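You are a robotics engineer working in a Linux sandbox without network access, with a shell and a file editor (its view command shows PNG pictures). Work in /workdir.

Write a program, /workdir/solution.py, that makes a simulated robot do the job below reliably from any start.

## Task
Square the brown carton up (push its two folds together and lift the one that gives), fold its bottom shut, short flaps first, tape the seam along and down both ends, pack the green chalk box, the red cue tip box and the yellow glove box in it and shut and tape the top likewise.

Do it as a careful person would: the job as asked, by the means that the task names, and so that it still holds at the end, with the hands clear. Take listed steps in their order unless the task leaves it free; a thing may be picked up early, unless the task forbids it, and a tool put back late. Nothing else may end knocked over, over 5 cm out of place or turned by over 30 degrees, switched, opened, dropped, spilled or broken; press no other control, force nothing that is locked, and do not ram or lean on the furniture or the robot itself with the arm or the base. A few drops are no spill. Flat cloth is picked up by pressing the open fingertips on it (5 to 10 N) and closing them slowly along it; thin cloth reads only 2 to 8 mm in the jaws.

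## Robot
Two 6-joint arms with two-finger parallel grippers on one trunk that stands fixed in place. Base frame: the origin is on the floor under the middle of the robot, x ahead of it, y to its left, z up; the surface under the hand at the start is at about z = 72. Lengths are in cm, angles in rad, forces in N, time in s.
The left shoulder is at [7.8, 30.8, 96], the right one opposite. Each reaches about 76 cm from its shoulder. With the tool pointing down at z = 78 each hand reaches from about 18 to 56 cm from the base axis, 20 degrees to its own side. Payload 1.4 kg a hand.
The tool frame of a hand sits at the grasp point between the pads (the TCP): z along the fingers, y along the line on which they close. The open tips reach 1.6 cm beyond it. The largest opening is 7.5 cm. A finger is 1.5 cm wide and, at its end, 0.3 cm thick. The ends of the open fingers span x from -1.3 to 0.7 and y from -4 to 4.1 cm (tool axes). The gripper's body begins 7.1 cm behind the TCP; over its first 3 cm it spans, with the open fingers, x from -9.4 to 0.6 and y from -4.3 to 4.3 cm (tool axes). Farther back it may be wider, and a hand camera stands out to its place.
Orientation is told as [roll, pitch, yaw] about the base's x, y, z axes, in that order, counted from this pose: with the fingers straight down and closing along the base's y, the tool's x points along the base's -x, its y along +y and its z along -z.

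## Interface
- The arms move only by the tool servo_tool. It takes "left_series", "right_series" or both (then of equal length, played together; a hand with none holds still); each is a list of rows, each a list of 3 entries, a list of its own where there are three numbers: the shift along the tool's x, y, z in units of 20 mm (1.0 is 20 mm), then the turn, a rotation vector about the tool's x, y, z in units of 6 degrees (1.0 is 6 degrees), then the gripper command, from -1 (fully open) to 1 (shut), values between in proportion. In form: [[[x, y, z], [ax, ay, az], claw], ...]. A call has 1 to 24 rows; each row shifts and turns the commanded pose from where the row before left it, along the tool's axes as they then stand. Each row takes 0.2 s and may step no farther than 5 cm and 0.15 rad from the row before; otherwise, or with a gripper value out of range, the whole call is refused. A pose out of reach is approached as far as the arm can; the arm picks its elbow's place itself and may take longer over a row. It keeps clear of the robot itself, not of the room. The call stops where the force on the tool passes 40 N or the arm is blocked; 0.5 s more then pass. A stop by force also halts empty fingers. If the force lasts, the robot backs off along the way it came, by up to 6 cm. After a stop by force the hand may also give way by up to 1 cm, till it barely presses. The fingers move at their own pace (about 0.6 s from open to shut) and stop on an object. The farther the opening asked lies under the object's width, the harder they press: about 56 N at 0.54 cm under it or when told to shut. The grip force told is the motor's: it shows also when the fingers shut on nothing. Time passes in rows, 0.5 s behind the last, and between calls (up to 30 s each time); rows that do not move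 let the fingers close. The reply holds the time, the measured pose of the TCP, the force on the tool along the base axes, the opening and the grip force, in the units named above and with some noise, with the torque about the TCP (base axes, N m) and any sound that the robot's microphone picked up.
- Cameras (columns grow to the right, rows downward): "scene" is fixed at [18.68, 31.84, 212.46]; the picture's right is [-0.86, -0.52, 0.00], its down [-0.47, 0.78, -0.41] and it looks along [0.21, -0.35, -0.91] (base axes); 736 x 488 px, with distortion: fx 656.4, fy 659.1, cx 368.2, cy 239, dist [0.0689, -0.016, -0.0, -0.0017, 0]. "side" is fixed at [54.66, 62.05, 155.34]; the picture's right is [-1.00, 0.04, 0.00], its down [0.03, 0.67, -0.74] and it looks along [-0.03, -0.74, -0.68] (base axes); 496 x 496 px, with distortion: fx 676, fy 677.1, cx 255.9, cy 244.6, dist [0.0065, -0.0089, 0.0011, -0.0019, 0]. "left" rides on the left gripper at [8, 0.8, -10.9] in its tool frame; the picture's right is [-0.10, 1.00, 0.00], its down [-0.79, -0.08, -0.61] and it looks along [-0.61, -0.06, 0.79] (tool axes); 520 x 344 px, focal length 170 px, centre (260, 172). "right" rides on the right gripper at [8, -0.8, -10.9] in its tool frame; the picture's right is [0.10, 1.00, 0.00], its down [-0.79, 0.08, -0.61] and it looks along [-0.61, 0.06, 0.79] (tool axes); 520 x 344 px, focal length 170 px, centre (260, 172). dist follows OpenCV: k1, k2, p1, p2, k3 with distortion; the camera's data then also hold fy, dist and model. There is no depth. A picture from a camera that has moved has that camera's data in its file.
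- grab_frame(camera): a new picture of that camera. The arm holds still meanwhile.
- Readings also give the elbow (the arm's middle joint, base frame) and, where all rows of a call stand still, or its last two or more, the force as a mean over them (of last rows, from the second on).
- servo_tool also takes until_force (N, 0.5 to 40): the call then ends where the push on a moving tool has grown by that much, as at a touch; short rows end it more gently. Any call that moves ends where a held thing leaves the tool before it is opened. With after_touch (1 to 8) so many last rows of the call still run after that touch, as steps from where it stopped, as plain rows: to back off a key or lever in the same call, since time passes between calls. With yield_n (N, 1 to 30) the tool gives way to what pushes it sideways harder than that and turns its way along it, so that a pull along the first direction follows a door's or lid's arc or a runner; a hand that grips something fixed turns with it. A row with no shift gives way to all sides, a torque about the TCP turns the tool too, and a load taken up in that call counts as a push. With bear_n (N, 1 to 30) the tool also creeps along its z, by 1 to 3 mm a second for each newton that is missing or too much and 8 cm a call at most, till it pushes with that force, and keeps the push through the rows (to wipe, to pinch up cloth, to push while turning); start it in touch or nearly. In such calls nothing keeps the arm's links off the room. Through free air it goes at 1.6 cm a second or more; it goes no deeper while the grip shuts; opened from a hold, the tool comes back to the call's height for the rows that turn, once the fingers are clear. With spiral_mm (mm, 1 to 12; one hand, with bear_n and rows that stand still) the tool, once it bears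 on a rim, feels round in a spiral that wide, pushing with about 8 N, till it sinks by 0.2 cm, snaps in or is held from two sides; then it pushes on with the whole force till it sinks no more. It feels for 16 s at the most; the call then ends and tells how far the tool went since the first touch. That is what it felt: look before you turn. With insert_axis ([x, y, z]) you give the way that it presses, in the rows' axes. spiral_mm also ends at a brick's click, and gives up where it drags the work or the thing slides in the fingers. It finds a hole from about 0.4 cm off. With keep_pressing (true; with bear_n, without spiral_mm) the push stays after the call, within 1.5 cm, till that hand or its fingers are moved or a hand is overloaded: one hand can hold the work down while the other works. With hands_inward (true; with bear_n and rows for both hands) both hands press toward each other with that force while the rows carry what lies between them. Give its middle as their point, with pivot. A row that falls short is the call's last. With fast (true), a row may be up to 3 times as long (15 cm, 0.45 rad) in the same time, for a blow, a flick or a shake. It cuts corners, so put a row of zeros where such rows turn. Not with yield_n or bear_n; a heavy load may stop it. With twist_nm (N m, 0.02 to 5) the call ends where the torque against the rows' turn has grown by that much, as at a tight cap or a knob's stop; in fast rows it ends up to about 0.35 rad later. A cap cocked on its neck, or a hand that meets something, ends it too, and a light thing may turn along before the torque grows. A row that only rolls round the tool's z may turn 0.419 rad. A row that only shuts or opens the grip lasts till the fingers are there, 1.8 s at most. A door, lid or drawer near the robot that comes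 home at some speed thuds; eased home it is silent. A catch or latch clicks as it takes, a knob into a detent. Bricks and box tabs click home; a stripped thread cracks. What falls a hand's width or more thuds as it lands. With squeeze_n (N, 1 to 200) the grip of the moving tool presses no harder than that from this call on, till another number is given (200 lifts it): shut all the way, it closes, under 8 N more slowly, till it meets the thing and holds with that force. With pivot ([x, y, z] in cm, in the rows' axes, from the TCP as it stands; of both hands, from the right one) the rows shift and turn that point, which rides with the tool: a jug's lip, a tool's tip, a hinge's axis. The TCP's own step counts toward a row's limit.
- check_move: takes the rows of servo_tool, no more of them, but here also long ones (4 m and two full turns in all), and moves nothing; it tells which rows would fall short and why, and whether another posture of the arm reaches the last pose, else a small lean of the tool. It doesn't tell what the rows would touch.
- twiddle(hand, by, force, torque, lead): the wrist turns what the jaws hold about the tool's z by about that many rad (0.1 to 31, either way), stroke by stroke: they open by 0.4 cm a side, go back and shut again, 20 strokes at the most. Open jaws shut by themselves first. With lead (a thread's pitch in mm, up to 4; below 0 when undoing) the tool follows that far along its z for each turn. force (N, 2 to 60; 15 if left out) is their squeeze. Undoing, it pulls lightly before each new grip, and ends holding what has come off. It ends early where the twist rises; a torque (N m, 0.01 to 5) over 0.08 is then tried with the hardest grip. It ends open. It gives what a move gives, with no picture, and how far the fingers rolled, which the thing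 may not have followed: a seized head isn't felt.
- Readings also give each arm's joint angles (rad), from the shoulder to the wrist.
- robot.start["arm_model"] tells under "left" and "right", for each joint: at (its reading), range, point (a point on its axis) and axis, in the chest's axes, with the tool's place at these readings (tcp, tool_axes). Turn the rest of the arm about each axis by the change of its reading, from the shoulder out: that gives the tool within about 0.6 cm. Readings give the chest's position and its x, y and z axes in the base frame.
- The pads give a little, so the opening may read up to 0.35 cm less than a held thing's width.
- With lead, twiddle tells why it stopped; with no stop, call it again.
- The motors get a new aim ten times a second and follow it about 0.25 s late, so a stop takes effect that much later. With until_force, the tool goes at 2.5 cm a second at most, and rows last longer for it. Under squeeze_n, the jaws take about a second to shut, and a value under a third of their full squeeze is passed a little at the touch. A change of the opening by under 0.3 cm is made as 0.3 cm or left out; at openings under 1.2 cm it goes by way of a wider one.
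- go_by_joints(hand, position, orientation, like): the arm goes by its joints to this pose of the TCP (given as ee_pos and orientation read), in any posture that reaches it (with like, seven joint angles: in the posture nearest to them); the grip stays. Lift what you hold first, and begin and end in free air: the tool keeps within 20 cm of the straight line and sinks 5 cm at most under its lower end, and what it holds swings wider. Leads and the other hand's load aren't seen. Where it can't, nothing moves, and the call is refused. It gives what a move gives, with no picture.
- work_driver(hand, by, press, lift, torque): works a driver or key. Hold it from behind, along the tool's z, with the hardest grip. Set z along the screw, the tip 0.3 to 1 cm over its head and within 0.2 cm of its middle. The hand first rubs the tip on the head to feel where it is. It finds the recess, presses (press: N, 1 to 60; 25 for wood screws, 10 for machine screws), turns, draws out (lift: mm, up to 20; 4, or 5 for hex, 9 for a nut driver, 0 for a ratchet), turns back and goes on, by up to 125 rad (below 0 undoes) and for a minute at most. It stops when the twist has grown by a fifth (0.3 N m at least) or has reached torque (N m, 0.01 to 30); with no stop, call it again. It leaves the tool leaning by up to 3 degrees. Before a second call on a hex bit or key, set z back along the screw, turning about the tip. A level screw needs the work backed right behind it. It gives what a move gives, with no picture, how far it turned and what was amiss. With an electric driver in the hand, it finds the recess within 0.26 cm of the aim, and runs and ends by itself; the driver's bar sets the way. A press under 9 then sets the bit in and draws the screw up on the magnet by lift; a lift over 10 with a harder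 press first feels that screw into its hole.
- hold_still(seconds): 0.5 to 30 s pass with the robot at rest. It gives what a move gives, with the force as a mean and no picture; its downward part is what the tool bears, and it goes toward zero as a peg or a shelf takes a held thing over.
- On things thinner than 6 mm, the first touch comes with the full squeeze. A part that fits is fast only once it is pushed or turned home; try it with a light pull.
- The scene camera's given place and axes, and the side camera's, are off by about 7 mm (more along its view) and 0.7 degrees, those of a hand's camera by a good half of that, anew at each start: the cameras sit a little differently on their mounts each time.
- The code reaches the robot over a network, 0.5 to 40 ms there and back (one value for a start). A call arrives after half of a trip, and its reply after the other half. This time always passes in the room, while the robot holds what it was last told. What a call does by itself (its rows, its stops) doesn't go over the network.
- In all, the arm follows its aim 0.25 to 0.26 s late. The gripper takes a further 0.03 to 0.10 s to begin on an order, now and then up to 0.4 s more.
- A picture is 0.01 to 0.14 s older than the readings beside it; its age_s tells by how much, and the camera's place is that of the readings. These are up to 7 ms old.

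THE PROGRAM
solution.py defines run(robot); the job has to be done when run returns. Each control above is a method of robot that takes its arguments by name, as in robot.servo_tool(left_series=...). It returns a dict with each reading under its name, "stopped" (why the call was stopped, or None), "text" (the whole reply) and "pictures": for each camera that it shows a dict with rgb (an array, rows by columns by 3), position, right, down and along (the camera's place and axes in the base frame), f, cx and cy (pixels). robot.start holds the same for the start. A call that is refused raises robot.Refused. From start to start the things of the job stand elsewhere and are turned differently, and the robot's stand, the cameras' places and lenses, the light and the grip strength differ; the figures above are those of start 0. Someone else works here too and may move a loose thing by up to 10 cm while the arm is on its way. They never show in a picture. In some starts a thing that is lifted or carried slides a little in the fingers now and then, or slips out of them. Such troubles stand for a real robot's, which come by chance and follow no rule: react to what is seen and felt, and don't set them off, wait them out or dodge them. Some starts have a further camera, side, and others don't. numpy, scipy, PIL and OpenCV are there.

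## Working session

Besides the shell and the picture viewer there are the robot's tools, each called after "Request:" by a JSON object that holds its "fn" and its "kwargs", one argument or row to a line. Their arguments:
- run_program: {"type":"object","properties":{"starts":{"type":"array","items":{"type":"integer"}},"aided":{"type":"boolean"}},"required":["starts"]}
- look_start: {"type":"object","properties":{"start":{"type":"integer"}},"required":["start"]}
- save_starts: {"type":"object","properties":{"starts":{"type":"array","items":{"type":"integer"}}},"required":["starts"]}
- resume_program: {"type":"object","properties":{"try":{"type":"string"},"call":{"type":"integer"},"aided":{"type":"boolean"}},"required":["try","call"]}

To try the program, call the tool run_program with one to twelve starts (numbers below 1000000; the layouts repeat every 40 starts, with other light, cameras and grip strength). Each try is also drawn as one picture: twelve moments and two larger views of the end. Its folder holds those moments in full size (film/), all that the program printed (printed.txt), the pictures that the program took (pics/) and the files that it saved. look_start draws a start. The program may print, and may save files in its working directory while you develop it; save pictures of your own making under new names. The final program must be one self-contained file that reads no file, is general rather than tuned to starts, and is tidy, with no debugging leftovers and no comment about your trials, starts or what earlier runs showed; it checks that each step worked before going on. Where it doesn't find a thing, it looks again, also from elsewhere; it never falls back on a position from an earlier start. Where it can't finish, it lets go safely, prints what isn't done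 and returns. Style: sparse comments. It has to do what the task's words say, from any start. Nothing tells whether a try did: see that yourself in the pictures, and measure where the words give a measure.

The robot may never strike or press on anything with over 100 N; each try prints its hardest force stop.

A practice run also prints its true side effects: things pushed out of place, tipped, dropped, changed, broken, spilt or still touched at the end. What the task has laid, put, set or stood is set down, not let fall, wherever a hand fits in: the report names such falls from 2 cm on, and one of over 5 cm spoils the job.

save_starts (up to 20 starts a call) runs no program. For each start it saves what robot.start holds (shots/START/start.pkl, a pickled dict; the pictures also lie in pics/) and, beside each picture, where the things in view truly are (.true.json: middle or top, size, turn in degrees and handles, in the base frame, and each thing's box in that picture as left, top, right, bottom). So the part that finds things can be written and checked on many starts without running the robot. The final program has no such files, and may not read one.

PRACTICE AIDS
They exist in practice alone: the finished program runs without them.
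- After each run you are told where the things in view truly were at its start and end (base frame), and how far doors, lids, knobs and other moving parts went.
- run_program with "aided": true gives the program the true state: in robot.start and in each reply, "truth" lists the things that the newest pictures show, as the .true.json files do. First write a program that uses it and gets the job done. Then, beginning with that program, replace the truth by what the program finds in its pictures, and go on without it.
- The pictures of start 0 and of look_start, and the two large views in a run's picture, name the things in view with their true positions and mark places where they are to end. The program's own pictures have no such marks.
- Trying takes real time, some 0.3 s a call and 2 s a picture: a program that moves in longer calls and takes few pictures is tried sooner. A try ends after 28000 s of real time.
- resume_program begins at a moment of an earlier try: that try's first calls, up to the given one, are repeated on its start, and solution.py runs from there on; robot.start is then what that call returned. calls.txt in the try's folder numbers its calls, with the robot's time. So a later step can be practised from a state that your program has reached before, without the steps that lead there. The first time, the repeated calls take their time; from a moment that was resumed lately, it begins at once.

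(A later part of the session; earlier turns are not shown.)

```bash
cd /workdir && cat src/f_steps.py | sed -n 1,330p
```

```text
# ---------------------------------------------------------------- opening the carton

# A step as planned: the least room it leaves, where the hands begin, the action, and the room that a lone hand takes.
Plan = namedtuple('Plan', 'room ready act sweep cost', defaults=(NOTHING, 0))
FREE = Way(force=0 * Z)


def lone(options, ready, act):
    return Plan(options.room[0], ready, act, np.vstack([hulls[0] for hulls in options.hulls]), options.cost[0])


def better(plans):
    return max(plans, key=lambda plan: worth(plan.room) - plan.cost)


def dragging(carton, goal, blocks):
    """Both hands press on the flat carton and draw it toward a pose."""
    options, tracks, shares = {}, {}, np.linspace(0, 1, 5)
    poses = [carton.but(carton.x[:3] + k * (goal[:3] - carton.x[:3])) for k in shares]
    for h, along in (('left', (-8, -3, 2)), ('right', (12, 17, 22))):
        R = cone(-Z, (15, 35, 55), 6)
        i, s, t = combinations(range(len(R)), along, (-3.5, 3.5))
        spots = np.c_[s, t, np.interp(s, [-11, 4], [.8, 1.3])]
        tracks[h] = R[i], [tcp(place(pose.at, pose.axes, spots), R[i], -Z) for pose in poses]
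        options[h] = rate(h, [Stage(P + 1.2 * Z, R[i], blocks, 0, -9 * Z) for P in tracks[h][1][::2]],
                          .03 * abs(s - 7.5 + 12 * -SIDE[h]) + R[i, 2, 2] + 1)
    *picks, spare = pair(options['left'], options['right'], [(k, k) for k in range(3)])
    tracks = {h: (tracks[h][0][i], np.array(tracks[h][1])[:, i]) for h, i in zip(HANDS, picks)}

    def act(arms):
        arms.move(step=1, **{h: Way(P[0] + Z) for h, (_, P) in tracks.items()})
        arms.move(step=.4, **{h: Way(P[0], force=-9 * Z) for h, (_, P) in tracks.items()})
        arms.move(step=.7, **{h: [Way(q, force=-9 * Z + 4.5 * (q - p) / max(norm(q - p), .5)) for p, q in zip(P, P[1:])]
                              for h, (_, P) in tracks.items()})
        arms.move(**{h: [Way(force=-6 * Z), Way(P[-1] + Z, force=0 * Z), Way(P[-1] + 4 * Z)] for h, (_, P) in tracks.items()})
        return poses[-1]

    return Plan(spare, {h: Way(P[0] + 3.5 * Z, R, 0) for h, (R, P) in tracks.items()}, act)


def near_fold(carton, angle):
    e = carton.axes[:, 0]
    return carton.at + 11 * e + .4 * Z + 15 * tilted(e, Z, angle)


def strength(h, P, R, push):
    """How hard a hand can push before its joints lag too far."""
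    return MOST_LEAD / norm(spring(h, chain(h, joints(h, P, R)[0]), push + 0 * P), axis=-1)


def squaring(carton, blocks, higher=0, squeeze=32):
    """The fingertips push the two folds together, and the right one lifts the fold that gives.

    That takes least force with the tips' leading edges level with the creases. So the tips stand on the table, leaning
    as far as puts those edges there, and the right one then stays in the notch that opens at its fold."""
    e, t, _ = carton.axes.T
    L = cone(-Z, (25, 35, 45, 55), 24)
    lead, low, vague = nose(L, e, .8)
    far = carton.at - 11 * e + low[:, None] * Z - lead
    bears = strength('left', far, L, e) + 4
    stop = rate('left', [Stage(far - 1.5 * e + Z, L, blocks), Stage(far - e + Z, L, blocks + carton.but(85, 3).blocks(), 0, 24 * e)],
                8 * np.maximum(abs(low - .33) - .07, 0) + 8 * vague + np.maximum(squeeze - bears, 0) / 3)
    lean, side, roll = combinations((12, 18, 24, 30, 36), np.arange(-40, 41, 10), np.arange(0, 360, 15))
    R = {a: frame(tilted(tilted(-Z, -e, np.interp(a, [20, 60], [1, 0]) * (lean - 12) + 12), t, side), x=tilted(-t, -e, roll))
         for a in (2, 14, 20, 30, 40, 55, 70, 82)}
    lead, over, vague = nose(R[2], -e, 1.3)
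    close, edge = carton.at + 26 * e + over[:, None] * Z - lead, apply(np.swapaxes(R[2], 1, 2), lead)
    P = {a: near_fold(carton, a) - .2 * Z * (a > 25) - apply(R[a], edge) for a in R}
    pushes = strength('right', P[14], R[14], -e)
    lift = rate('right', [Stage(close + 1.5 * e + .8 * Z, R[2], blocks), Stage(P[14], R[14], blocks, 0, -28 * e)]
                + [Stage(P[a], R[a], blocks) for a in (40, 82)],
                8 * vague + 4 * np.maximum(abs(over - .85) - .07, 0) + abs(side) / 100 + np.maximum(squeeze - pushes, 0) / 3)
    i, j, spare = pair(stop, lift, [(0, 0)] + [(1, k) for k in range(4)])
    first, folds, squeeze = {'left': L[i], 'right': R[2][j]}, {'left': far[i], 'right': close[j]}, min(squeeze, bears[i], pushes[j])
    feet = {h: folds[h] + 1.6 * SIDE[h] * e for h in HANDS}
    hover = {'left': max(.55 - low[i], .1), 'right': max(.9 + higher - over[j], 0)}

    def act(arms):
        def given():
            tips = [p + Q @ (first[h].T @ (carton.at + s * e - folds[h])) for h, s in (('left', -11), ('right', 26))
                    for p, Q in [arms.pose(h)]]
            return 37 - norm(tips[0] - tips[1])

        def arc(*stations):
            pushes = [f * unit(carton.at - 11 * e - near_fold(carton, a)) for a, f in stations]
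            arms.move(step=1, left=[Way(force=-.9 * (push @ e) * e - 4 * Z) for push in pushes],
                      right=[Way(P[a][j] + error['right'], R[a][j], force=push) for (a, _), push in zip(stations, pushes)])

        arms.move(step=1, **{h: Way(p + 1.6 * Z) for h, p in feet.items()})
        arms.move(step=.3, **{h: Way(p - .5 * Z, force=-2 * Z) for h, p in feet.items()})
        error = {h: (arms.pose(h)[0] - p + .1 * Z) * Z for h, p in feet.items()}
        if max(abs(error[h][2]) for h in HANDS) > 1.2:
            raise Trouble('a fingertip has not come down on the table')
        start = {h: folds[h] + error[h] + hover[h] * Z for h in HANDS}
        arms.move(step=.4, **{h: [Way(start[h] + 1.6 * SIDE[h] * e + .1 * Z, force=0 * Z), Way(start[h])] for h in HANDS})
        arms.move(left=[Way(force=6 * e), Way(), Way(force=12 * e)],
                  right=[Way(force=-7 * e), Way(force=-7 * e - 4 * Z * (hover['right'] < .2)), Way(force=-14 * e)])
        before = given()
        if before > 3.5:
            raise Trouble('a fingertip has slipped over its fold')
        arms.move(step=.5, left=[Way(), Way(force=(squeeze - 4) * e)],
                  right=[Way(start['right'] + 1.5 * Z), Way(start['right'] + 3 * Z, force=-squeeze * (e + .08 * Z))])
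        arms.move(rows=16, left=Way(force=(squeeze - 4) * e - 8 * Z), right=Way())
        arc((20, 22), (30, 15), (40, 12))
        if not .8 < given() - before < 6:
            arms.move(step=1, left=[Way(), FREE], right=[Way(start['right'] + .5 * Z, first['right'], force=-10 * e), FREE])
            raise Trouble('the folds do not give')
        arc((55, 9), (70, 7), (82, 5))
        arms.wait(3)
        arc((70, 2), (55, 1), (40, 0))
        arms.move(left=Way(feet['left'] + 3 * Z, force=0 * Z), right=Way(P[30][j] + 3.5 * e, R[40][j]))
        return carton.but(30, 3)

    cost = stop.cost[stop.index == i][0] + lift.cost[lift.index == j][0]
    return Plan(min(spare, max(2.2 - .6 * cost, -1)), {h: Way(feet[h] + 4 * Z, first[h], 0) for h in HANDS}, act)


def on_end_wall(carton, R, angle, gap):
    """The TCP for a finger that leans on the near end wall, or on the fold above it while the wall overhangs."""
    e = carton.axes[:, 0]
    finger = np.maximum(angle, np.arctan2(-R[..., 2, 2], -R[..., 2] @ e) / DEG)
    return tcp(near_fold(carton, angle) - 1.8 * tilted(e, Z, finger) + gap * tilted(-Z, e, finger), R)


def overfolding(carton, blocks):
    """The left hand pins a flap while the right one pushes the walls past square, so that they stay square."""
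    (e, t, _), rest = carton.axes.T, min(carton.x[3], 80)
    L, off = near(frame(t - Z, x=e), 32)
    i, along = combinations(range(len(L)), (-2, 1, 4))
    L, pins = L[i], tcp(carton.at + along[:, None] * e - 11.2 * t + .4 * Z, L[i], -Z)
    walls = blocks + carton.but(rest, 3).blocks()
    pin = rate('left', [Stage(pins + 1.2 * Z - 5 * L[..., 2], L, walls),
                        Stage(pins + 1.2 * Z, L, walls + carton.but(137, 3).blocks(), 0, -10 * Z)], off[i] + abs(along - 1) / 15)
    lean, side, roll = combinations((9, 20, 30), np.arange(-30, 31, 10), (-15, 0, 15, 30, 45))
    R = frame(tilted(tilted(-Z, -e, lean), t, side), x=tilted(-t, -e, roll))
    push = rate('right', [Stage(on_end_wall(carton, R, a, gap), R, blocks + carton.but(a, 3).blocks())
                          for a, gap in ((rest, 3), (90, 2), (112, 2), (135, 2))], lean / 60 + abs(side) / 50 + abs(roll) / 90)
    i, j, spare = pair(pin, push, [(0, 0)] + [(1, k) for k in range(4)])
    L, pin, R = L[i], pins[i], R[j]

    def arc(angles, force):
        return [Way(on_end_wall(carton, R, a, .5), force=force * tilted(Z, -e, max(a, 90))) for a in angles]

    def act(arms):
        arms.move(step=1.2, left=Way(pin + Z), right=Way(on_end_wall(carton, R, rest, 1)))
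        arms.move(step=.4, left=Way(pin, force=-10 * Z))
        arms.move(step=1.2, right=arc(np.linspace(rest + 5, 135, 12), 3))
        arms.wait(6)
        arms.move(step=1.5, right=arc(range(125, 74, -10), 0) + [Way(on_end_wall(carton, R, 75, 3) + 2 * Z)])
        arms.move(left=[Way(pin + Z, force=0 * Z), Way(pin + Z - 5 * L[:, 2])])
        return carton.but(87, 3)

    return Plan(spare, {'left': Way(pin + Z - 5 * L[:, 2], L, 0), 'right': Way(on_end_wall(carton, R, rest, 3), R, 0)}, act)


def carry(arms, h, ways):
    """Pinch a flap at the first way, take it through the others and let go."""
    arms.move(step=1.5, **{h: ways[0]})
    arms.grip(h, 0, 25)
    if arms.width(h) > 1.5:
        raise Trouble('the fingers have not closed on the flap')
    arms.move(step=1, swing=.06, **{h: ways[1:-2]})
    arms.move(step=.5, swing=.05, **{h: ways[-2:]})
    arms.grip(h, 3.5)
    arms.withdraw(h)


def standing_up(carton, goal, blocks, safe):
    """One hand takes an end flap, tips the carton up, bottom uppermost, and drags it square toward the goal."""
    (e, t, _), middle, plans = carton.axes.T, carton.at + 7.7 * Z, []
    corners = SIGNS[:, 1:] * [11.4, 12.55, 7.7] @ carton.axes.T
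    edges = np.vstack([(corners + corners[np.arange(8) ^ k]) / 2 for k in (0, 1, 2, 4)])
    for h in HANDS:
        g, whole = SIDE[h], wrap(goal[2] - carton.x[2], 180)
        yaws = np.unique(np.r_[whole * np.linspace(0, 1, 6), (whole - 180 * np.sign(whole)) * np.linspace(0, 1, 6)])
        lean, flip, yaw, share, aside = combinations((30, 45, 60), (1, -1), yaws, (1, .5, 0), (0, -4, 4))
        R = frame(tilted(-Z, t, lean), y=flip[:, None] * e)
        pinch = g * 11 * e + 7 / np.tan(carton.x[3] * DEG) * e - 9.6 * t - .7 * Z
        end = carton.at + share[:, None] * (vec(*goal[:2], TABLE) - carton.at) + aside[:, None] * t
        drag = g * np.cross(heading(carton.x[2] + yaw), Z)

        def pose(angle, at, up):
            Q = turn(Z, yaw * np.clip((angle - 40) / 50, 0, 1)) @ turn(-e, angle)
            return at + (12.55 * np.sin(angle * DEG) + 7.7 * np.cos(angle * DEG) + up) * Z, Q

        poses = [pose(a, carton.at + (end - 4 * drag - carton.at) * a / 90, max(a - 78, 0) / 8) for a in range(0, 91, 10)]
        poses += [pose(90, end - 4 * drag, 0), pose(90, end + 2 * drag, 0)]
        P, Rs = [m + Q @ pinch for m, Q in poses], [Q @ R for _, Q in poses]
        swept = np.concatenate([place(m, Q, edges) for m, Q in poses[2::2] + poses[-1:]], 1)
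        cost = (norm(end[:, :2] - goal[:2], axis=1) / 2 + abs(wrap(yaw - whole, 180)) / 8 + abs(lean - 45) / 30
                + 30 * np.maximum(1 - distance(swept, blocks[1:]).min(1), 0) + 30 * np.maximum(-safe(swept[:, -len(edges):]), 0))
        options = rate(h, [Stage(P[0] - 7 * R[..., 2], R, blocks + carton.blocks(), 5)]
                       + [Stage(P[k], Rs[k], blocks) for k in (0, 3, 6, 9, 10, 11)], cost, 1)
        i = options.index[0]
        ways = [Way(p[i], Q[i]) for p, Q in zip(P, Rs)]

        def act(arms, h=h, ways=ways, x=(*end[i, :2], carton.x[2] + yaw[i])):
            carry(arms, h, ways)
            return Standing([*x, 0, 0, 0, 0, 0])

        plans.append(lone(options, {h: Way(ways[0].p - 7 * R[i, :, 2], R[i], 5)}, act))
    return better(plans)


def shifting(carton, goal, blocks, safe):
    """One hand takes a standing flap and drags the carton toward the goal, at last in the way that squares it."""
    plans, whole, goal = [], wrap(goal[2] - carton.x[2], 180), vec(*goal[:2], TABLE)
    flaps = [k for k in range(4) if abs(carton.x[4 + k]) < 25]
    squares = 0 if carton.upright or carton.x[4:6].min() > 30 else -1 if carton.x[3] > 5 else 1
    for h in HANDS:
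        for k in flaps:
            d = carton.side(k)[0]
            lean, flip, share, turned = combinations(np.arange(-60, 61, 15), (1, -1), (1, .6, .3, 0), np.linspace(0, 1, 5))
            R = frame(tilted(-Z, np.cross(d, Z), lean), y=flip[:, None] * d)
            pinch = tcp(carton.on_flap(k, carton.x[4 + k], 4.5, .1)[0], R) - carton.at
            end, yaw = carton.at + share[:, None] * (goal - carton.at), whole * turned
            drag = turn(Z, yaw) @ np.cross(d, Z) * squares * (1.5 if k < 2 else -1)
            poses = [(carton.at + (end - 4 * drag - carton.at) * u, turn(Z, yaw * u)) for u in np.linspace(0, 1, 5)]
            poses += [(end + u * drag, turn(Z, yaw)) for u in (0, 1.5)]
            P, Rs = [m + apply(Q, pinch) for m, Q in poses], [Q @ R for _, Q in poses]
            swept = np.stack([place(m, Q, carton.outline() - carton.at) for m, Q in poses[1:]], 1)
            least = min(1, distance(carton.outline(), blocks[1:]).min() - .2)
            cost = (norm(end - goal, axis=1) / 2 + abs(yaw - whole) / 8 + abs(lean) / 60 + 2 * abs(squares) * (k < 2)
                    + 30 * np.maximum(least - distance(swept, blocks[1:]).min((1, 2)), 0) + 30 * np.maximum(-safe(swept[:, -1]), 0))
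            others = blocks + [b for n, b in enumerate(carton.blocks()) if n != 4 + k]
            options = rate(h, [Stage(P[0] - 5 * R[..., 2], R, others, 4.5), Stage(P[0], R, others, 4.5)]
                           + [Stage(P[n], Rs[n], blocks) for n in (2, 4, 6)], cost, 1)
            i = options.index[0]
            ways = [Way(p[i], Q[i]) for p, Q in zip(P, Rs)]

            def act(arms, h=h, ways=ways, x=(*end[i, :2], carton.x[2] + yaw[i])):
                carry(arms, h, ways)
                return carton.but(x)

            plans.append(lone(options, {h: Way(ways[0].p - 5 * R[i, :, 2], R[i], 4.5)}, act))
    if not plans:
        raise Trouble('no flap stands up to drag the carton by')
    return better(plans)


# ---------------------------------------------------------------- folding and taping

def bend(arms, h, d, at, first=0, backed=True):
    """Push a flap in along its arc, as hard as its crease asks for; the other hand bears against that."""
    force = 4
    for angle in np.linspace(first, 90, 2 + int(85 - first) // 15)[1:]:
        face, along = tilted(d, Z, angle), tilted(Z, -d, angle)
        for _ in range(4):
            arms.move(step=.7, **{h: at(angle)._replace(force=-force * face), OTHER[h]: Way(force=backed * force * (face @ d) * d)})
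            off, before = arms.pose(h)[0] - arms.goal(h)[0], force
            lag = 5.5 * np.arctan2(off @ face, 5.5 + off @ along)
            force = np.clip(force + .8 * lag / arms.give(h, face), 1, 12)
            if lag < .8 or force < before + 1:
                break
        if lag > (1 if angle > 70 else 1.8):
            raise Trouble('a flap does not go down')


def over_end(carton, k, R, aside, angle, opening=7.5, gap=.2):
    """The TCP for the inner finger to push short flap k; past 90 degrees the jaws straddle the end wall."""
    d, crease = carton.side(k)
    y = R[..., 1] * np.sign(R[..., 1] @ d)[..., None]
    aside = np.cross(d, Z) * np.asarray(aside)[..., None]
    if angle > 90:
        return tcp(crease + (.4 + gap) * d - 3.5 * Z + aside - y * opening / 2 + y * Z * opening, R)
    point = carton.on_flap(k, angle, np.interp(angle, [0, 90], [6, 5.3]), gap + .4)[0]
    return tcp(point + aside + y * (opening / 2 + .3 * np.cos(angle * DEG)), R)


def folding_shorts(carton, blocks):
    """Each hand folds a short flap in, and then both clamp them far past flat, so that they stay down.

    The right hand steadies the carton for the first flap, and that flap, held between the walls, keeps it square."""
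    options, found, end = {}, {}, {'left': 0, 'right': 1}
    walls, steady = blocks + carton.blocks()[6:8], carton.x[5] < 12
    for h, k in end.items():
        d = carton.side(k)[0]
        side, lean, flip, aside = combinations(np.arange(-40, 41, 5), (0, 8, 16), (1, -1), range(-3, 4))
        square = turn(d, side) @ frame(-Z, y=flip[:, None] * d)
        R = turn(np.cross(Z, d), lean) @ square
        pinch = tcp(carton.on_flap(k, 0, 4.5, .2)[0], square)
        stages = [Stage(over_end(carton, k, R, aside, *at), R, walls, 7.5)
                  for at in ((0, 7.5, 2.5), (45, 7.5, 1), (90, 7.5, .5), (150, 2.6, 0))]
        if h == 'right':
            stages += [Stage(pinch - back * square[..., 2], square, walls, 4) for back in (0, 5)]
        options[h], found[h] = rate(h, stages, (lean + 12 * abs(aside)) / 50 + abs(side) / 80), (R, aside, square, pinch)
    *picks, spare = pair(options['left'], options['right'], [(0, 5), (2, 4), (3, 4), (3, 0), (3, 2), (3, 3), (2, 2)])
    found = {h: [column[i] for column in found[h]] for h, i in zip(HANDS, picks)}
    square, pinch = found['right'][2:]

    def at(h, angle, opening=7.5, gap=.2, up=0):
        R, aside = found[h][:2]
        return Way(over_end(carton, end[h], R, aside, angle, opening, gap) + up * Z, R, opening)

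    def push(arms, h, backed):
        arms.move(step=1.2, **{h: at(h, 0, gap=.8)})
        carton.x[4 + end[h]] = 30
        bend(arms, h, carton.side(end[h])[0], lambda angle: at(h, angle), 0, backed)
        arms.move(step=.6, **{h: [at(h, 110, 7.5, 1.8, 1.5)._replace(force=-5 * Z), at(h, 110, 6.2, .2, 1.2)]})
        if (arms.pose(h)[0] - arms.goal(h)[0])[2] > 1.5:
            raise Trouble('the fingers do not get over an end wall')

    def act(arms):
        if steady:
            arms.move(step=1.2, right=Way(pinch))
            arms.grip('right', 0, 30)
        push(arms, 'left', steady)
        if steady:
            arms.grip('right', 4)
            wait = at('right', 0, gap=2.5)
            arms.move(right=[Way(pinch - 5 * square[:, 2]), wait._replace(p=wait.p - 3 * wait.R[:, 2]), wait])
        push(arms, 'right', True)
        arms.move(step=.6, **{h: at(h, 125, 5.6, .2)._replace(force=-3 * Z) for h in HANDS})
        arms.move(rows=6, **{h: at(h, 150, 2.6, 0)._replace(force=0 * Z) for h in HANDS})
        arms.wait(6)
        arms.move(rows=4, **{h: at(h, 125, 6, 1) for h in HANDS})
        arms.move(step=1, **{h: [at(h, 90), at(h, 90, up=4)] for h in HANDS})
        return carton.but([92, 92], 4)

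    return Plan(spare, {'left': at('left', 0, gap=2.5), 'right': Way(pinch - 5 * square[:, 2], square, 4) if steady
                        else at('right', 0, gap=2.5)}, act)


def folding_long(carton, k, blocks):
    """One hand folds a long flap down and holds it there; the other one backs the opposite wall."""
    h, (d, _), rest = HANDS[k - 2], carton.side(k), np.clip(carton.x[4 + k], -20, 60)
    R, S = cone(-Z, (0, 10, 20, 30, 40, 50)), cone(-Z, (15, 30, 45, 60, 75))
    wall = carton.side(k ^ 1)[1] - .4 * d - 1.5 * Z
```

```bash
cd /workdir && cat src/f_steps.py | sed -n 330,600p
```

```text
    wall = carton.side(k ^ 1)[1] - .4 * d - 1.5 * Z

    def at(R, angle, gap=.2):
        point, face = carton.on_flap(k, angle, np.interp(angle, [0, 90], [6, 5.4]), gap)
        return tcp(point, R, -face)

    push = rate(h, [Stage(at(R, a, gap), R, blocks + carton.but(a, 4 + k).blocks())
                    for a, gap in ((rest, 3.5), (rest, 1.2), (60, 1.2), (90, 1.2))], R[:, 2, 2] + 1)
    back = rate(OTHER[h], [Stage(tcp(wall - gap * d, S, d), S, blocks + carton.blocks()) for gap in (3.5, 1)], (S[:, 2, 2] + 1) / 2)
    i, j, spare = pair(push, back, [(0, 0), (1, 1), (2, 1), (3, 1)])
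    R, S = R[i], S[j]
    stop = tcp(wall, S, d)

    def act(arms):
        arms.move(step=1.2, **{h: Way(at(R, rest, .8)), OTHER[h]: Way(stop)})
        carton.x[4 + k] = max(rest, 20)
        try:
            bend(arms, h, d, lambda angle: Way(at(R, angle)), rest)
        except Trouble:
            if carton.x[4 + (k ^ 1)] < 30:
                carton.x[4:6] = 75
            raise
        arms.wait(6)
        arms.move(step=1, **{h: [Way(at(R, a), force=0 * Z) for a in (75, 60, 45, 30)] + [Way(at(R, 25, 2.5))]})
        arms.move(**{OTHER[h]: Way(stop - 3 * d)})
        return carton.but(50, 4 + k)

    return Plan(spare, {h: Way(at(R, rest, 3.5), R, 0), OTHER[h]: Way(stop - 3.5 * d, S, 0)}, act)


# In the gun's axes: its weight's centre, balls round it, and the pose of the hand that holds it.
BALANCE = vec(-2.5, -1.2, 2)
GUN_BALLS = vec([10.4, -5.9, 2.9, 3.1], [6.2, -2.8, 2.9, 4], [-17.7, -2.6, 2.9, 2], [-12.7, -2.6, 2.9, 2],
                *(np.r_[2.9 * Z + 2.9 * heading(a), 3.6] for a in range(0, 360, 60)))
HOLD = vec(-9, -2.6, 2.3), frame(tilted(-Z, X, 20), x=X)


def gun_load(hold):
    p, R = hold
    return Load(4.6, (BALANCE - p) @ R, np.c_[(GUN_BALLS[:, :3] - p) @ R, GUN_BALLS[:, 3]])


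def taping(carton, blocks, hold=HOLD):
    """The left hand holds the flaps down while the gun goes up the far end, along the seam and down the near end."""
    u, v, top = carton.side(0)[0], carton.side(2)[0], carton.at + carton.top * Z
    roller, shut = (ROLLER - hold[0]) @ hold[1], blocks + carton.but([90] * 4, 4).blocks()

    def gun(along, up, pitch, forward=0, down=0):
        point, R = top + along * u + up * Z, frame(-v, x=tilted(-u, -Z, pitch)) @ hold[1]
        return Way(point - R @ roller, R, None, forward * u - down * Z, point)

    path = ((-15, 1, 84), (-14.5, -3.3, 84), (-12.5, 1.6, 84), (-5, 1.6, 78), (0, 1.6, 68), (4, 1.6, 60), (9, 1.6, 50),
            (13, 1, 46), (12.6, -3, 46), (12.6, -3, 64), (16, 5, 60))
    right = rate('right', [Stage(*gun(*at)[:2], blocks + [PLATE], 2, 0 * Z, gun_load(hold).balls) for at in path])
    twist, lean, flip = combinations(np.arange(-40, 41, 10), np.arange(-50, 51, 10), (1, -1))
    across = heading(bearing(v) + twist)
    A, B = frame(tilted(-Z, np.cross(across, Z), lean), y=flip[:, None] * across), cone(-Z, (25, 35, 45, 55))
    a, b = tcp(top + 7 * u, A, -Z), tcp(top + 2 * u + 5.5 * v, B, -Z)
    both = rate('left', [Stage(a + 6.5 * Z, A, shut, 6), Stage(a + 1.2 * Z, A, shut, 6, -16 * Z)],
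                abs(twist) / 50 + abs(lean) / 80, 150)
    beside = rate('left', [Stage(b + 3 * Z, B, shut), Stage(b + 1.2 * Z, B, shut, 0, -20 * Z)], B[:, 2, 2] + 1, 200)
    i, _, first = pair(both, right, [(0, 0), (0, 3)] + [(1, k) for k in range(4)])
    j, _, second = pair(beside, right, [(0, 3)] + [(1, k) for k in range(3, len(path))])
    A, a, B, b, slant = A[i], a[i], B[j], b[j], np.cos(twist[i] * DEG)
    wide = np.clip((17.3 - 15 * np.sin(carton.x[6:].min() * DEG)) / slant, 5, 7.5)

    def act(arms):
        def roll(*places):
            arms.move(step=.6, right=[gun(*at) for at in places])
            p, R = arms.pose('right')
            return (p + R @ roller - top) @ np.array([u, Z]).T

        arms.move(step=.7, left=[Way(a + 2 * Z), Way(a, None, 5 / slant, -4 * Z), Way(force=-16 * Z)])
        if arms.pose('left')[0][2] > a[2] + 1.5:
            raise Trouble('the long flaps do not go down')
        arms.heard.clear()
        wall = roll((-14.5, -3.3, 84), (-12.6, -3.3, 84), (-12.6, -3.3, 84, 4.5), (-12.6, -.8, 84, 4.5))[0]
        for height in np.arange(0, 3.7, .4):
            along, up = roll((-12.6, height, 84, 4.5))
            if along > wall + 1.1:
                break
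        level = roll((along + .5, up, 82, 0, 4), (along + .5, up, 82, 0, 7))[1]
        if level < -.3:
            raise Trouble('the roller has not come up onto the carton')
        level = np.clip(level, .8, 2.2)
        roll((-5, level, 78, 1, 7))
        arms.move(left=[Way(a + 3 * Z + v, force=0 * Z), Way(b + 2.5 * Z, B, 0)])
        arms.move(step=.6, left=[Way(b, force=-3 * Z), Way(force=-20 * Z)])
        roll((9, level, 50, 1, 7), (11, level, 46, 1, 5), (12.4, level, 46, 0, 3), (13.2, level - .6, 46, 0, 1),
             (13, level - 2, 46, 0, 1), (12.6, level - 2.2, 46, -4.5), (12.6, level - 4.6, 46, -4.5, 1))
        roll(*((12.7, level - 4.6, pitch, -4.5, 1) for pitch in (52, 58, 64)))
        roll((16, level - 4.6, 64))
        arms.move(step=1.5, right=[gun(16, 5, 60), gun(8, 9, 70)])
        arms.move(left=[Way(b + 3 * Z + v, force=0 * Z), Way(b + 4 * Z + 5 * v)])
        return carton.but([89, 89], 6)

    return Plan(min(first, second), {'left': Way(a + 7 * Z, A, wide), 'right': gun(*path[0])}, act)


def taking(gun, blocks):
    R, P = gun.axes @ HOLD[1], gun.at + gun.axes @ HOLD[0]
    options = rate('right', [Stage(P + 7 * Z, R, blocks, 4.5), Stage(P + .6 * Z, R, blocks, 4.5), Stage(P, R, blocks[1:], 4.5),
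                             Stage(P + 9 * Z, R, blocks + [PLATE], 2, 0 * Z, gun_load(HOLD).balls)])

    def act(arms):
        arms.move(step=1.5, right=Way(P + 1.5 * Z))
        arms.move(step=.5, right=Way(P))
        arms.grip('right', 0)
        if not 1.2 < arms.width('right') < 2.6:
            raise Trouble('the fingers have not closed on the handle')
        arms.load['right'] = gun_load(HOLD)
        arms.move(step=1, right=Way(P + 9 * Z))

    return lone(options, {'right': Way(P + 7 * Z, R, 4.5)}, act)


def set_down(arms, h, way, opening):
    """Lower what a hand holds from just above its place, let it go and rise."""
    arms.move(step=1.5, **{h: Way(way.p + 1.5 * Z, way.R)})
    arms.move(step=.4, **{h: Way(way.p - .3 * Z)})
    arms.load[h] = EMPTY
    arms.move(rows=2, **{h: Way()})
    arms.grip(h, opening)
    arms.move(**{h: Way(way.p + 8 * Z)})


def press_and_drag(arms, h, p, shift):
    arms.move(step=1, **{h: Way(p + .8 * Z)})
    arms.move(step=.4, **{h: Way(p, force=-9 * Z)})
    if arms.pose(h)[0][2] < p[2] - 1.5:
        raise Trouble('the fingertip has missed what it was to press on')
    arms.move(step=.9, **{h: [Way(force=-9 * Z + 5 * unit(shift)), Way(p + shift)]})
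    arms.move(**{h: [Way(force=-6 * Z), Way(p + shift + .7 * Z, force=0 * Z), Way(p + shift + 3 * Z)]})


def nudging(gun, goal, blocks):
    """Two fingertips press on the roll and drag the gun toward a pose."""
    way, out, lean, share = combinations(np.arange(0, 360, 22.5), (0, 3.3, -3.3), (-40, -20, 0, 20, 40), (1, .8, .6, .3))
    R = frame(tilted(-Z, heading(way), lean), x=heading(way))
    press = tcp(out[:, None] * heading(way) + 5.4 * Z, R, -Z)
    poses = [gun.x + u * share[:, None] * (goal - gun.x) for u in np.linspace(0, 1, 5)]
    Q = [turn(Z, x[:, 2] - gun.x[2]) for x in poses]
    P, R = [x * [1, 1, 0] + TABLE * Z + apply(q, press) for x, q in zip(poses, Q)], [q @ R for q in Q]
    options = rate('right', [Stage(P[0] + 3 * Z, R[0], blocks + gun.blocks(), 6)]
                   + [Stage(P[k], R[k], blocks, 6, -8 * Z) for k in (0, 2, 4)],
                   gun.gap(goal) * (1 - share) / 2 + abs(out) / 3 + abs(lean) / 40, 1)
    ways = [Way(p[options.index[0]], r[options.index[0]]) for p, r in zip(P, R)]

    def act(arms):
        arms.move(step=1, right=Way(ways[0].p + Z))
        arms.move(step=.4, right=ways[0]._replace(force=-8 * Z))
        arms.move(step=.8, swing=.06, right=[b._replace(force=-8 * Z + 3 * (b.p - a.p) / max(norm(b.p - a.p), 1))
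                                             for a, b in zip(ways, ways[1:])])
        arms.move(right=[Way(force=-5 * Z), Way(ways[-1].p + Z, force=0 * Z), Way(ways[-1].p + 3 * Z)])
        return gun.but(poses[-1][options.index[0]])

    return lone(options, {'right': Way(ways[0].p + 3 * Z, ways[0].R, 6)}, act)


def hauling(gun, goal, blocks):
    """Where the roll is out of reach, a fingertip presses on the roller's end; the gun trails it and turns as it must."""
    R, start, arm = cone(-Z, (0, 20, 35), 12), gun.at + gun.axes @ ROLLER + 2.6 * Z, gun.axes @ (ROLLER - BALANCE) * [1, 1, 0]
    way, far, i = combinations(np.arange(0, 360, 22.5), (3, 5, 8), range(len(R)))
    R, shift = R[i], far[:, None] * heading(way)
    yaw = gun.x[2] + np.cross(arm, shift)[:, 2] / (arm @ arm + 49) / DEG
    poses, P = np.c_[(start + shift - spin(2, yaw * DEG) @ ROLLER)[:, :2], yaw], tcp(start, R, -Z)
    cost = (3 + norm(poses[:, :2] - goal[:2], axis=1) / 2 + abs(yaw - goal[2]) / 25 + 2 * R[:, 2, 2] + 2
            + 30 * np.maximum(.5 - distance(gun.outline(poses), blocks[1:]).min(1), 0))
    options = rate('right', [Stage(P + 2.5 * Z, R, blocks), Stage(P + Z, R, blocks + gun.blocks(), 0, -8 * Z),
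                             Stage(P + shift, R, blocks, 0, -8 * Z)], cost, 1)
    i = options.index[0]

    def act(arms):
        press_and_drag(arms, 'right', P[i], shift[i])
        return gun.but(poses[i])

    return lone(options, {'right': Way(P[i] + 2.5 * Z, R[i], 0)}, act)


def turning_over(carton, blocks):
    """Two fingertips lift the carton by its long walls, off its middle, so that it swings over between them."""
    u, v = carton.side(0)[0], carton.side(2)[0]
    pivot, options, found = carton.at + 8.7 * Z - 2 * u, {}, {}
    swing = [block(pivot + 6 * Z, 17 * u, 7.8 * v, 22 * Z)]
    for h in HANDS:
        out = -SIDE[h] * v
        R = cone(-out, (30, 40, 50, 60))
        P = tcp(pivot + 7.8 * out, R, -out)
        options[h] = rate(h, [Stage(P + gap * out + along * u + up * Z, R, blocks + swing, 0, -force * out) for gap, along, up, force
                              in ((3, 0, 0, 0), (1, 0, 0, 7), (1, -2, 12.8, 7), (1, 4, .5, 7))], 1 + R[..., 2] @ out, 100)
        found[h] = R, P, out
    *picks, spare = pair(options['left'], options['right'], [(k, k) for k in range(4)])
    found = {h: (found[h][0][i], found[h][1][i], found[h][2]) for h, i in zip(HANDS, picks)}

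    def at(along, up, force=0, gap=0):
        return {h: Way(P + along * u + up * Z + gap * out, R, 0, -force * out) for h, (R, P, out) in found.items()}

    def act(arms):
        arms.move(step=1, **at(0, 0, 0, .5))
        for place_and_force in ((0, 0, 7), (0, 9, 7), (0, 9, 6), (-2, 12.8, 6)):
            arms.move(step=.6, **at(*place_and_force))
        arms.wait(2)
        for along, up in ((0, 8.3), (4, 4.3), (4, .5), (3, .3)):
            arms.move(step=.5, **at(along, up, 6))
        arms.move(step=.7, **at(3, .3, 0, 3))
        return Standing([*(carton.at - u)[:2], carton.x[2], 0, 0, 0, 0, 0], True)

    return Plan(spare, at(0, 0, 0, 3), act)


# ---------------------------------------------------------------- the boxes

def sliding(box, goal, blocks):
    """A fingertip presses on a box and drags it; it presses behind the middle lest the box tip over."""
    shift, plans = vec(*goal[:2], TABLE) - box.at, []
    pull, R = unit(shift), cone(-Z, (0, 20, 35, 50, 60, 70), 12)
    P = tcp(box.at + box.height * Z - 1.3 * box.axes[:, 1] * np.clip(2 * pull @ box.axes[:, 1], -1, 1), R, -Z)
    for h in HANDS:
        options = rate(h, [Stage(P + 2.5 * Z, R, blocks), Stage(P + Z, R, blocks + box.blocks(), 0, -9 * Z)]
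                       + [Stage(P + u * shift, R, blocks, 0, -9 * Z + 5 * pull) for u in (.5, 1)], 2 * R[:, 2, 2] + 2, 1)
        i = options.index[0]

        def act(arms, h=h, p=P[i]):
            press_and_drag(arms, h, p, shift)
            return box.but(goal[:2])

        plans.append(lone(options, {h: Way(P[i] + 2.5 * Z, R[i], 0)}, act))
    return better(plans)


# How far from the middle line and how high each box is to lie: two side by side, and the third across them.
SLOTS = {'green': (3.1, .8), 'red': (-3.1, .8), 'yellow': (0, 3.8)}


def packing(carton, box, blocks, hands=HANDS):
    """Gives the plan for picking a box up; its action gives the ways into the carton."""
    u, v, (aside, floor), plans = carton.side(0)[0], carton.side(2)[0], SLOTS[box.paint], []
    choices = (((-40, -30, -20, -10, 0, 10), (-2.5, 0, 2.5), (-2.4, -1.2, 0, 1.2, 2.4), (0, .5, 1)) if aside
               else ((-5, 0, 10), (2.9, 3.5), (0,), (0, 1)))
    flip, way, lean, offset, along, slant = combinations((1, -1), (1, -1), *choices)
    a, b = flip[:, None] * box.axes[:, 0], way[:, None] * (u if aside else v)
    down = tilted(-Z, np.sign(aside) * v, 10 if aside else 0)
    G, R = frame(tilted(-Z, a, lean), x=a), frame(tilted(down, b, lean), x=b)
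    grasp = box.at + (box.height - .2) * Z + offset[:, None] * a
    centre = apply(np.swapaxes(G, 1, 2), box.at + box.height / 2 * Z - grasp)
    slot = carton.at + aside * v + along[:, None] * u + (floor + box.height / 2 + (.9 if aside else .5)) * Z + .3 * b * (not aside)
    rise = down / down[2] - (slant * np.tan(lean * DEG))[:, None] * b
    heights = np.linspace(0, 19 - floor, 6)
    P = [slot + k * rise - apply(R, centre) for k in heights]
    corners = np.stack([slot + k * rise + end * box.size[0] / 2 * b for k in heights[:-1] for end in (1, -1)], 1)
    cost = (abs(lean) / 30 + abs(offset) / 8 + abs(along) / 5
            + 30 * np.maximum((1 if aside else .4) - distance(corners, carton.blocks()[:8]).min(1), 0))
    walls = blocks + carton.blocks()[:8]
    for h in hands:
        options = rate(h, [Stage(grasp + up * Z, G, walls, 7.5) for up in (5, 0)]
                       + [Stage(p, R, walls, box.size[1]) for p in P], cost, 1)
        i = options.index[0]
        length = np.linspace(-1, 1, 3)[:, None] * (box.size[0] / 2 - 2) * (a[i] @ G[i])
        load = Load(1.5, centre[i], np.c_[centre[i] + length, [3.1] * 3])

        def act(arms, h=h, i=i, load=load):
            arms.move(step=1.2, **{h: Way(grasp[i])})
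            arms.grip(h, 0, 15)
            if not 2.3 < arms.width(h) < 6.3:
                raise Trouble(f'the fingers have not closed on the {box.name}')
            arms.load[h] = load
            arms.move(step=1.5, **{h: Way(grasp[i] + 6 * Z)})
            return h, Way(grasp[i], G[i]), [Way(p[i], R[i]) for p in P[::-1]], slot[i], bearing(b[i])

        plans.append(lone(options, {h: Way(grasp[i] + 5 * Z, G[i], 7.5)}, act))
    return better(plans)
```

```bash
cd /workdir && cat src/g_bench.py src/e_things.py
```

```text
# ---------------------------------------------------------------- keeping track of the table

# Joint angles from which the hand cameras see the table from many sides; the last ones are the arms' rest.
TOUR = {'left': vec([.21, -.35, 2.18, .69, .85, -1.83], [.31, .71, .62, 1.42, .96, -1.59], [.74, -.03, 1.65, 1.06, 1.61, -1.8],
                    [1.1, -.55, 2.46, .4, 2.14, -1.68], [.4, -.05, 1.74, .76, 1.26, .23], [.51, .72, .58, 1.35, 1.24, -.08],
                    [.12, .48, 1.13, 1.41, .8, 1.74], [.33, -.47, 2.37, .36, 1.07, 1.66], [1.04, -.6, 2.5, .19, 1.72, 1.39],
                    [.15, .28, 1.3, 1.18, 1.33, -.3], [.05, 0, 1.65, 1.15, 1, -.2]),
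        'right': vec([.19, -.09, 1.63, 1.09, 1.33, -.15], [1.05, -.56, 2.17, .99, 2.1, -.2], [.95, -.4, 1.98, 1.4, 2.12, 1.71],
                     [.1, .23, 1.27, 1.41, 1.56, 1.88], [-.56, -.05, 1.85, 1.32, .7, 1.82], [-.6, -.2, 1.7, 1.5, 1.6, 1.5],
                     [-.5, .05, 1.45, 1.5, 1.6, -1.5], [.13, .43, 1.09, 1.36, 1.5, -1.88], [.71, -.46, 2.12, .91, 1.95, -1.86],
                     [-.57, -.5, 2.1, 1.19, .88, -1.77], [-.35, -.1, 1.72, 1.35, .95, -.7])}
UNSEEN = block(vec(70, 0, 85), 55 * X, 150 * Y, 13 * Z)
EYE, GAZE = vec(8, 0, -10.9), unit(vec(-.22, 0, 1))


class Bench:
    """What lies where."""

    def __init__(self, arms):
        self.arms, self.eyes, self.white = arms, Eyes(arms), {}
        self.carton, self.gun, self.boxes = Lying([0, 0, -135, 2]), Gun([0, 0, -45]), [Box(paint) for paint in BOXES]
        self.fixed, self.loose = [TOP, UNSEEN], []
        self.scene = vec(*arms.robot.start['pictures']['scene']['position'])

    def blocks(self, *without):
        return self.fixed + [grown(b, .6) for thing in self.loose if thing not in without for b in thing.blocks()]

    def inside(self, points):
        """How far points lie from the table's front edge and from its left one."""
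        return (points - self.corner) @ self.inward.T

    def safe(self, points):
        return self.inside(points).min((-1, -2)) + 2

    def tour(self):
        arms, views = self.arms, []
        for h in HANDS:
            p = arms.goal(h)[0]
            arms.move(**{h: Way(vec(*p[:2], max(p[2], 103.5)) + 3 * unit((BASE[h] - p) * [1, 1, 0]))})
        for h in HANDS:
            arms.travel(h, TOUR[h][-1], [UNSEEN])
        for h in HANDS:
            for angles in TOUR[h]:
                arms.travel(h, angles, [UNSEEN])
                views.append(self.eyes.shoot(h))
        return views + [self.eyes.shoot('scene')]

    def survey(self):
        views = self.tour()
        points = self.eyes.calibrate(views)
        for camera in (*HANDS, 'scene'):
            plain = np.vstack([cv2.remap(view.rgb, np.float32(view.project(GRID[25:55, 50:90])), None, 1).reshape(-1, 3)
                               for view in views if view.camera == camera]).astype(float)
            self.white[camera] = np.median(plain[(plain.min(1) > 70) & (plain.max(1) < 1.3 * plain.min(1))], 0)
        sights = [Sight(view, self.white[view.camera]) for view in views]
        self.corner, away = table_corner(sights)
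        self.furnish(away, leaflet(points))
        back, along = np.moveaxis(self.inside(GRID), -1, 0)
        table = (back > 0) & (back < 42) & (along > 0)
        for thing, where in ((self.carton, table & (along < 60)), (self.gun, table & (along > 45) & (GRID[..., 1] < -20) & (GRID[..., 0] > 7)),
                             *((box, table & (along < 35)) for box in self.boxes)):
            self.find(thing, sights, where)
            self.loose.append(thing)
        self.fence()

    def furnish(self, away, tent):
        """Beyond the table's left edge there is a rail, and at its back the leaflet."""
        along = np.cross(away, Z)
        self.inward = np.array([away, along])
        self.fixed = [TOP, block(self.corner + 30 * away - 30.5 * along, 90 * away, 30 * along, 9 * Z)] + (
            tent or [block(self.corner + 50 * away + 40 * along, 12 * away, 30 * along, 27 * Z)])

    def fence(self):
        """What lies beyond the gun is not part of the job."""
        away, along = self.inward
        self.fixed.append(block(self.corner + 40 * away + (self.inside(self.gun.at)[1] + 42) * along, 40 * away, 30 * along, 7 * Z))

    def search(self, thing, sights, where):
        blocks = self.blocks(thing)[1:]
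        at = peak(np.where(where, heat(sights, thing.paint, thing.height, blocks), np.float32(-1)), thing.across)
        sights = sorted(sights, key=lambda sight: -sight.shows(at + thing.height * Z, thing.across / 2))[:6]
        tries = [fit(sights, thing.shape, [*(at - thing.ahead * heading(yaw))[:2], yaw, *thing.x[3:]],
                     2.5 * vec(*thing.spread), blocks, 10) for yaw in thing.x[2] + vec(*thing.turns)]
        return fit(sights, thing.shape, max(tries, key=lambda found: found.score).x, thing.spread, blocks)

    def find(self, thing, sights, where):
        found = self.search(thing, sights, where)
        thing.x = found.x
        if found.fill < thing.least:
            self.look(thing)

    def glance(self, thing, doubt=1):
        """Find a thing anew from where the hands are; gives how far off it was, or None if it is not seen well."""
        sights = [Sight(self.eyes.shoot(camera), self.white[camera]) for camera in (*HANDS, 'scene')]
        found = fit(sights, thing.shape, thing.x, doubt * vec(*thing.spread), self.blocks(thing)[1:])
        if found.fill < thing.least + .15 or thing.gap(found.x) > 3:
            other = self.search(thing, sights, norm(GRID - thing.at - thing.ahead * thing.axes[:, 0], axis=-1) < 16)
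            found = other if other.score > found.score + 3 else found
        if found.fill < thing.least or found.seen < .5:
            return None
        off, thing.x = thing.gap(found.x), found.x
        return off

    def watch(self, h, thing, avoid=NOTHING, variant=0):
        """Take a hand to where its camera sees a thing and the scene camera still does."""
        arms, point = self.arms, thing.at + thing.height * Z + thing.ahead * thing.axes[:, 0]
        R = cone(-Z, (0, 15, 30, 45, 60), 8)
        i, far = combinations(range(len(R)), vec(20, 27) + thing.across)
        R, gaze = R[i], R[i] @ GAZE
        P = point - far[:, None] * gaze - R @ EYE
        wanted = unit(heading(SIDE[h] * (70 + 40 * variant)) - 1.3 * Z)
        cost = 3 * (1 - gaze @ wanted) + .2 * norm(joints(h, P, R)[0] - arms.aim[h], axis=1)
        load = arms.load[h]
        options = rate(h, [Stage(P, R, self.blocks() + [PLATE], 7.5, 0 * Z, load.balls)], cost, 200)
        hulls, line = options.hulls[0], unit(self.scene - point)
        aside = (norm(np.cross(hulls[..., :3] - point, line), axis=-1) - hulls[..., 3]).min(1)
        spare = np.minimum(options.room, apart(hulls, np.vstack([arms.hull(OTHER[h]), avoid])) - 2)
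        best = (1.5 * worth(spare) - options.cost + .15 * np.minimum(aside, thing.across)).argmax()
        i = options.index[best]
        goal = Way(P[i], R[i], None if load.weight else 7.5) if spare[best] > 0 else TOUR[h][-1]
        arms.travel(h, goal, self.blocks())

    def look(self, thing, doubt=1.5):
        """Look at a thing with all cameras, and again from elsewhere if it is not seen well."""
        for variant in (0, -1, 1):
            for h in HANDS:
                try:
                    self.watch(h, thing, variant=variant)
                except Trouble:
                    self.arms.let_go()
            if self.glance(thing, doubt) is not None:
                return
        raise Trouble(f'the {thing.name} is not to be seen')


# ---------------------------------------------------------------- the things on the table

class Thing:
    """Something whose numbers x begin with its place and turn on the table."""
    turns, ahead = (0, -22, 22), 0

    def __init__(self, x):
        self.x = vec(*x)

    @property
    def at(self):
        return vec(self.x[0], self.x[1], TABLE)

    @property
    def axes(self):
        return spin(2, self.x[2] * DEG)

    def but(self, values, first=0):
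        """A copy with some of the numbers changed."""
        other = copy.copy(self)
        other.x = np.r_[self.x[:first], values, self.x[first + np.size(values):]]
        return other

    def blocks(self):
        return [b @ self.axes.T + [self.at, 0 * Z, 0 * Z, 0 * Z] for b in self.parts()]

    def outline(self, x=None):
        """Points round its foot, for any number of poses."""
        x = self.x if x is None else x
        return place(x[..., :1] * X + x[..., 1:2] * Y + (TABLE + 1) * Z, spin(2, x[..., 2] * DEG), self.rim())

    def rim(self):
        corners = np.vstack([SIGNS @ b for b in self.parts()])
        low, high = corners.min(0), corners.max(0)
        ring = np.array([[low[0], low[1], 0], [high[0], low[1], 0], [high[0], high[1], 0], [low[0], high[1], 0]])
        return np.vstack([np.linspace(a, b, int(norm(b - a) / 2.5) + 2) for a, b in zip(ring, np.roll(ring, 1, 0))])

    def gap(self, x):
        """How far (cm) its ends lie from where they would be at x."""
        return norm(self.outline() - self.outline(x), axis=-1).max(-1)


class Box(Thing):
    spread, turns, across, least, floor = (1, 1, 12), (0, 45, 90, 135), 5, .25, 0

    def __init__(self, paint):
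        super().__init__([0, 0, 0])
        self.name, self.paint, self.size = paint + ' box', paint, BOXES[paint]
        self.height = self.size[2]

    def parts(self):
        return [block((self.floor + self.height / 2) * Z, *np.diag(self.size / 2))]

    def shape(self, x):
        return {self.paint: posed(x, faces((self.floor + self.height / 2) * Z, self.size))}


def drum(middle, radius, height):
    """The top and the side of an upright cylinder as four-cornered pieces."""
    rim = middle + radius * heading(np.arange(0, 361, 40))
    return np.concatenate([disc(middle, radius), np.stack([rim[:-1], rim[1:], rim[1:] - height * Z, rim[:-1] - height * Z], 1)])


ROLLER = vec(10.4, -5.9, 3)
STRIP = vec([[4.1, 3.5, .6], [4.1, 3.5, 5.3], [11.3, -5.1, 5.3], [11.3, -5.1, .6]])
GUN_PAINTS = {'roll': np.concatenate([drum(5.4 * Z, 5.45, 4.9), STRIP]), 'dark': drum(ROLLER + 2.6 * Z, 1.3, 5.2),
              'red': np.concatenate([disc(5.45 * Z, 3.75), faces(vec(-13, -2.6, 2.9), vec(12, 1.9, 2.8))])}


class Gun(Thing):
    """It lies on its side; its axes start under the roll's middle, with x toward the nose."""
    name, paint, spread, height, across, least = 'tape gun', 'roll', (1, 1, 5), 4, 10, .25
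    turns = 0, -12, 12, -24, 24

    def parts(self):
        return [block(2.8 * Z, 5.4 * heading(a), 3.1 * heading(a + 90), 2.8 * Z) for a in (0, 60, 120)] + [
            block(vec(7.4, -4.9, 2.9), 4.2 * X, 2.2 * Y, 2.9 * Z),
            block(vec(7, -1.4, 2.9), 5.6 * heading(-50), heading(40), 2.9 * Z), block(vec(-12.2, -2.6, 2.2), 6.9 * X, Y, 2.2 * Z)]

    def rim(self):
        return np.vstack([5.4 * heading(np.arange(0, 360, 30)), np.linspace([-6, -2.6, 0], [-19.1, -2.6, 0], 5),
                          vec([4.3, -6.5, 0], [7.8, -7, 0], [11.6, -7, 0], [11.6, -4.5, 0], [8.9, -2.3, 0], [6.5, .6, 0])])

    def shape(self, x):
        return {paint: posed(x, pieces) for paint, pieces in GUN_PAINTS.items()}


class Carton(Thing):
    """Made of sheets, each given by its middle and two half edges."""
    name, paint, least = 'carton', 'brown', .55

    def parts(self):
        return [block(m, a, b, .2 * unit(np.cross(a, b))) for m, a, b in zip(*(s[0] for s in self.sheets(self.x[None])))]

    def shape(self, x):
        m, a, b = self.sheets(x)
        return {'brown': posed(x, np.stack([m - a - b, m + a - b, m + a + b, m - a + b], -2))}


class Lying(Carton):
    """On its front wall, whose middle is its place; x[3] is how far its end walls have risen."""
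    spread, height, across, ahead = (1, 1, 3, 2), .8, 22, 7.5

    def sheets(self, x):
        rise = tilted(X, Z, x[:, 3])
        end = (11 + .3 * rise[:, 2:]) * X
        ring = np.stack([.8 * Z - end, -end, end, end + 15 * rise + .8 * Z, 15 * rise + .8 * Z - end, .8 * Z - end], 1)
        return (ring[:, 1:] + ring[:, :-1]) / 2, np.diff(ring, axis=1) / 2, np.broadcast_to(12.55 * Y, (len(x), 5, 3))


class Standing(Carton):
    """x[3] is its skew, and x[4:] are the angles of its upper flaps: the short ones, then the long ones.

    Only a long flap that is folded in shows well in its outline; the others are known from what the hands have done."""
    height, across = 8, 16

    @property
    def spread(self):
        return np.r_[1, 1, 4, 3, .01, .01, np.where(self.x[6:] > 8, 10, .01)]

    def __init__(self, x, upright=False):
        super().__init__(x)
        self.upright, self.top = upright, 10.7 if upright else 18.1

    def sheets(self, x):
        long, short = np.broadcast_to(11.3 * X, (len(x), 3)), 7.7 * heading(x[:, 3] - 90)
        out, along = np.stack([long, -long, short, -short], 1), np.stack([short, -short, -long, long], 1)
        flap, wall = 3.75 * tilted(Z, unit(np.cross(along, Z)), x[:, 4:]), 0 * out + self.top / 2 * Z
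        hinge = out * [.98, .97, 1] + (self.top - vec(.7, .7, .3, .3))[:, None] * Z
        found = [(out + wall, along, wall), (hinge + flap, .96 * along, flap)]
        if self.upright:
            found.append((0 * out[:, :1] + .6 * Z, long[:, None], short[:, None]))
        return [np.concatenate(column, 1) for column in zip(*found)]

    def rim(self):
        return Thing.rim(self.but([0, 90, 90, 90, 90], 3))

    def side(self, k):
        """The outward direction of wall k, and the middle of its flap's crease."""
        d = heading(self.x[2] + (0, 180, -90, 90)[k])
        return d, self.at + (11.1 * d + (self.top - .8) * Z if k < 2 else 7.4 * d + (self.top - .4) * Z)

    def on_flap(self, k, angle, radius, gap):
        """A point over the outer face of flap k, and that face's direction."""
        d, crease = self.side(k)
        face = tilted(d, Z, angle)
        return crease + radius * tilted(Z, -d, angle) + gap * face, face
```

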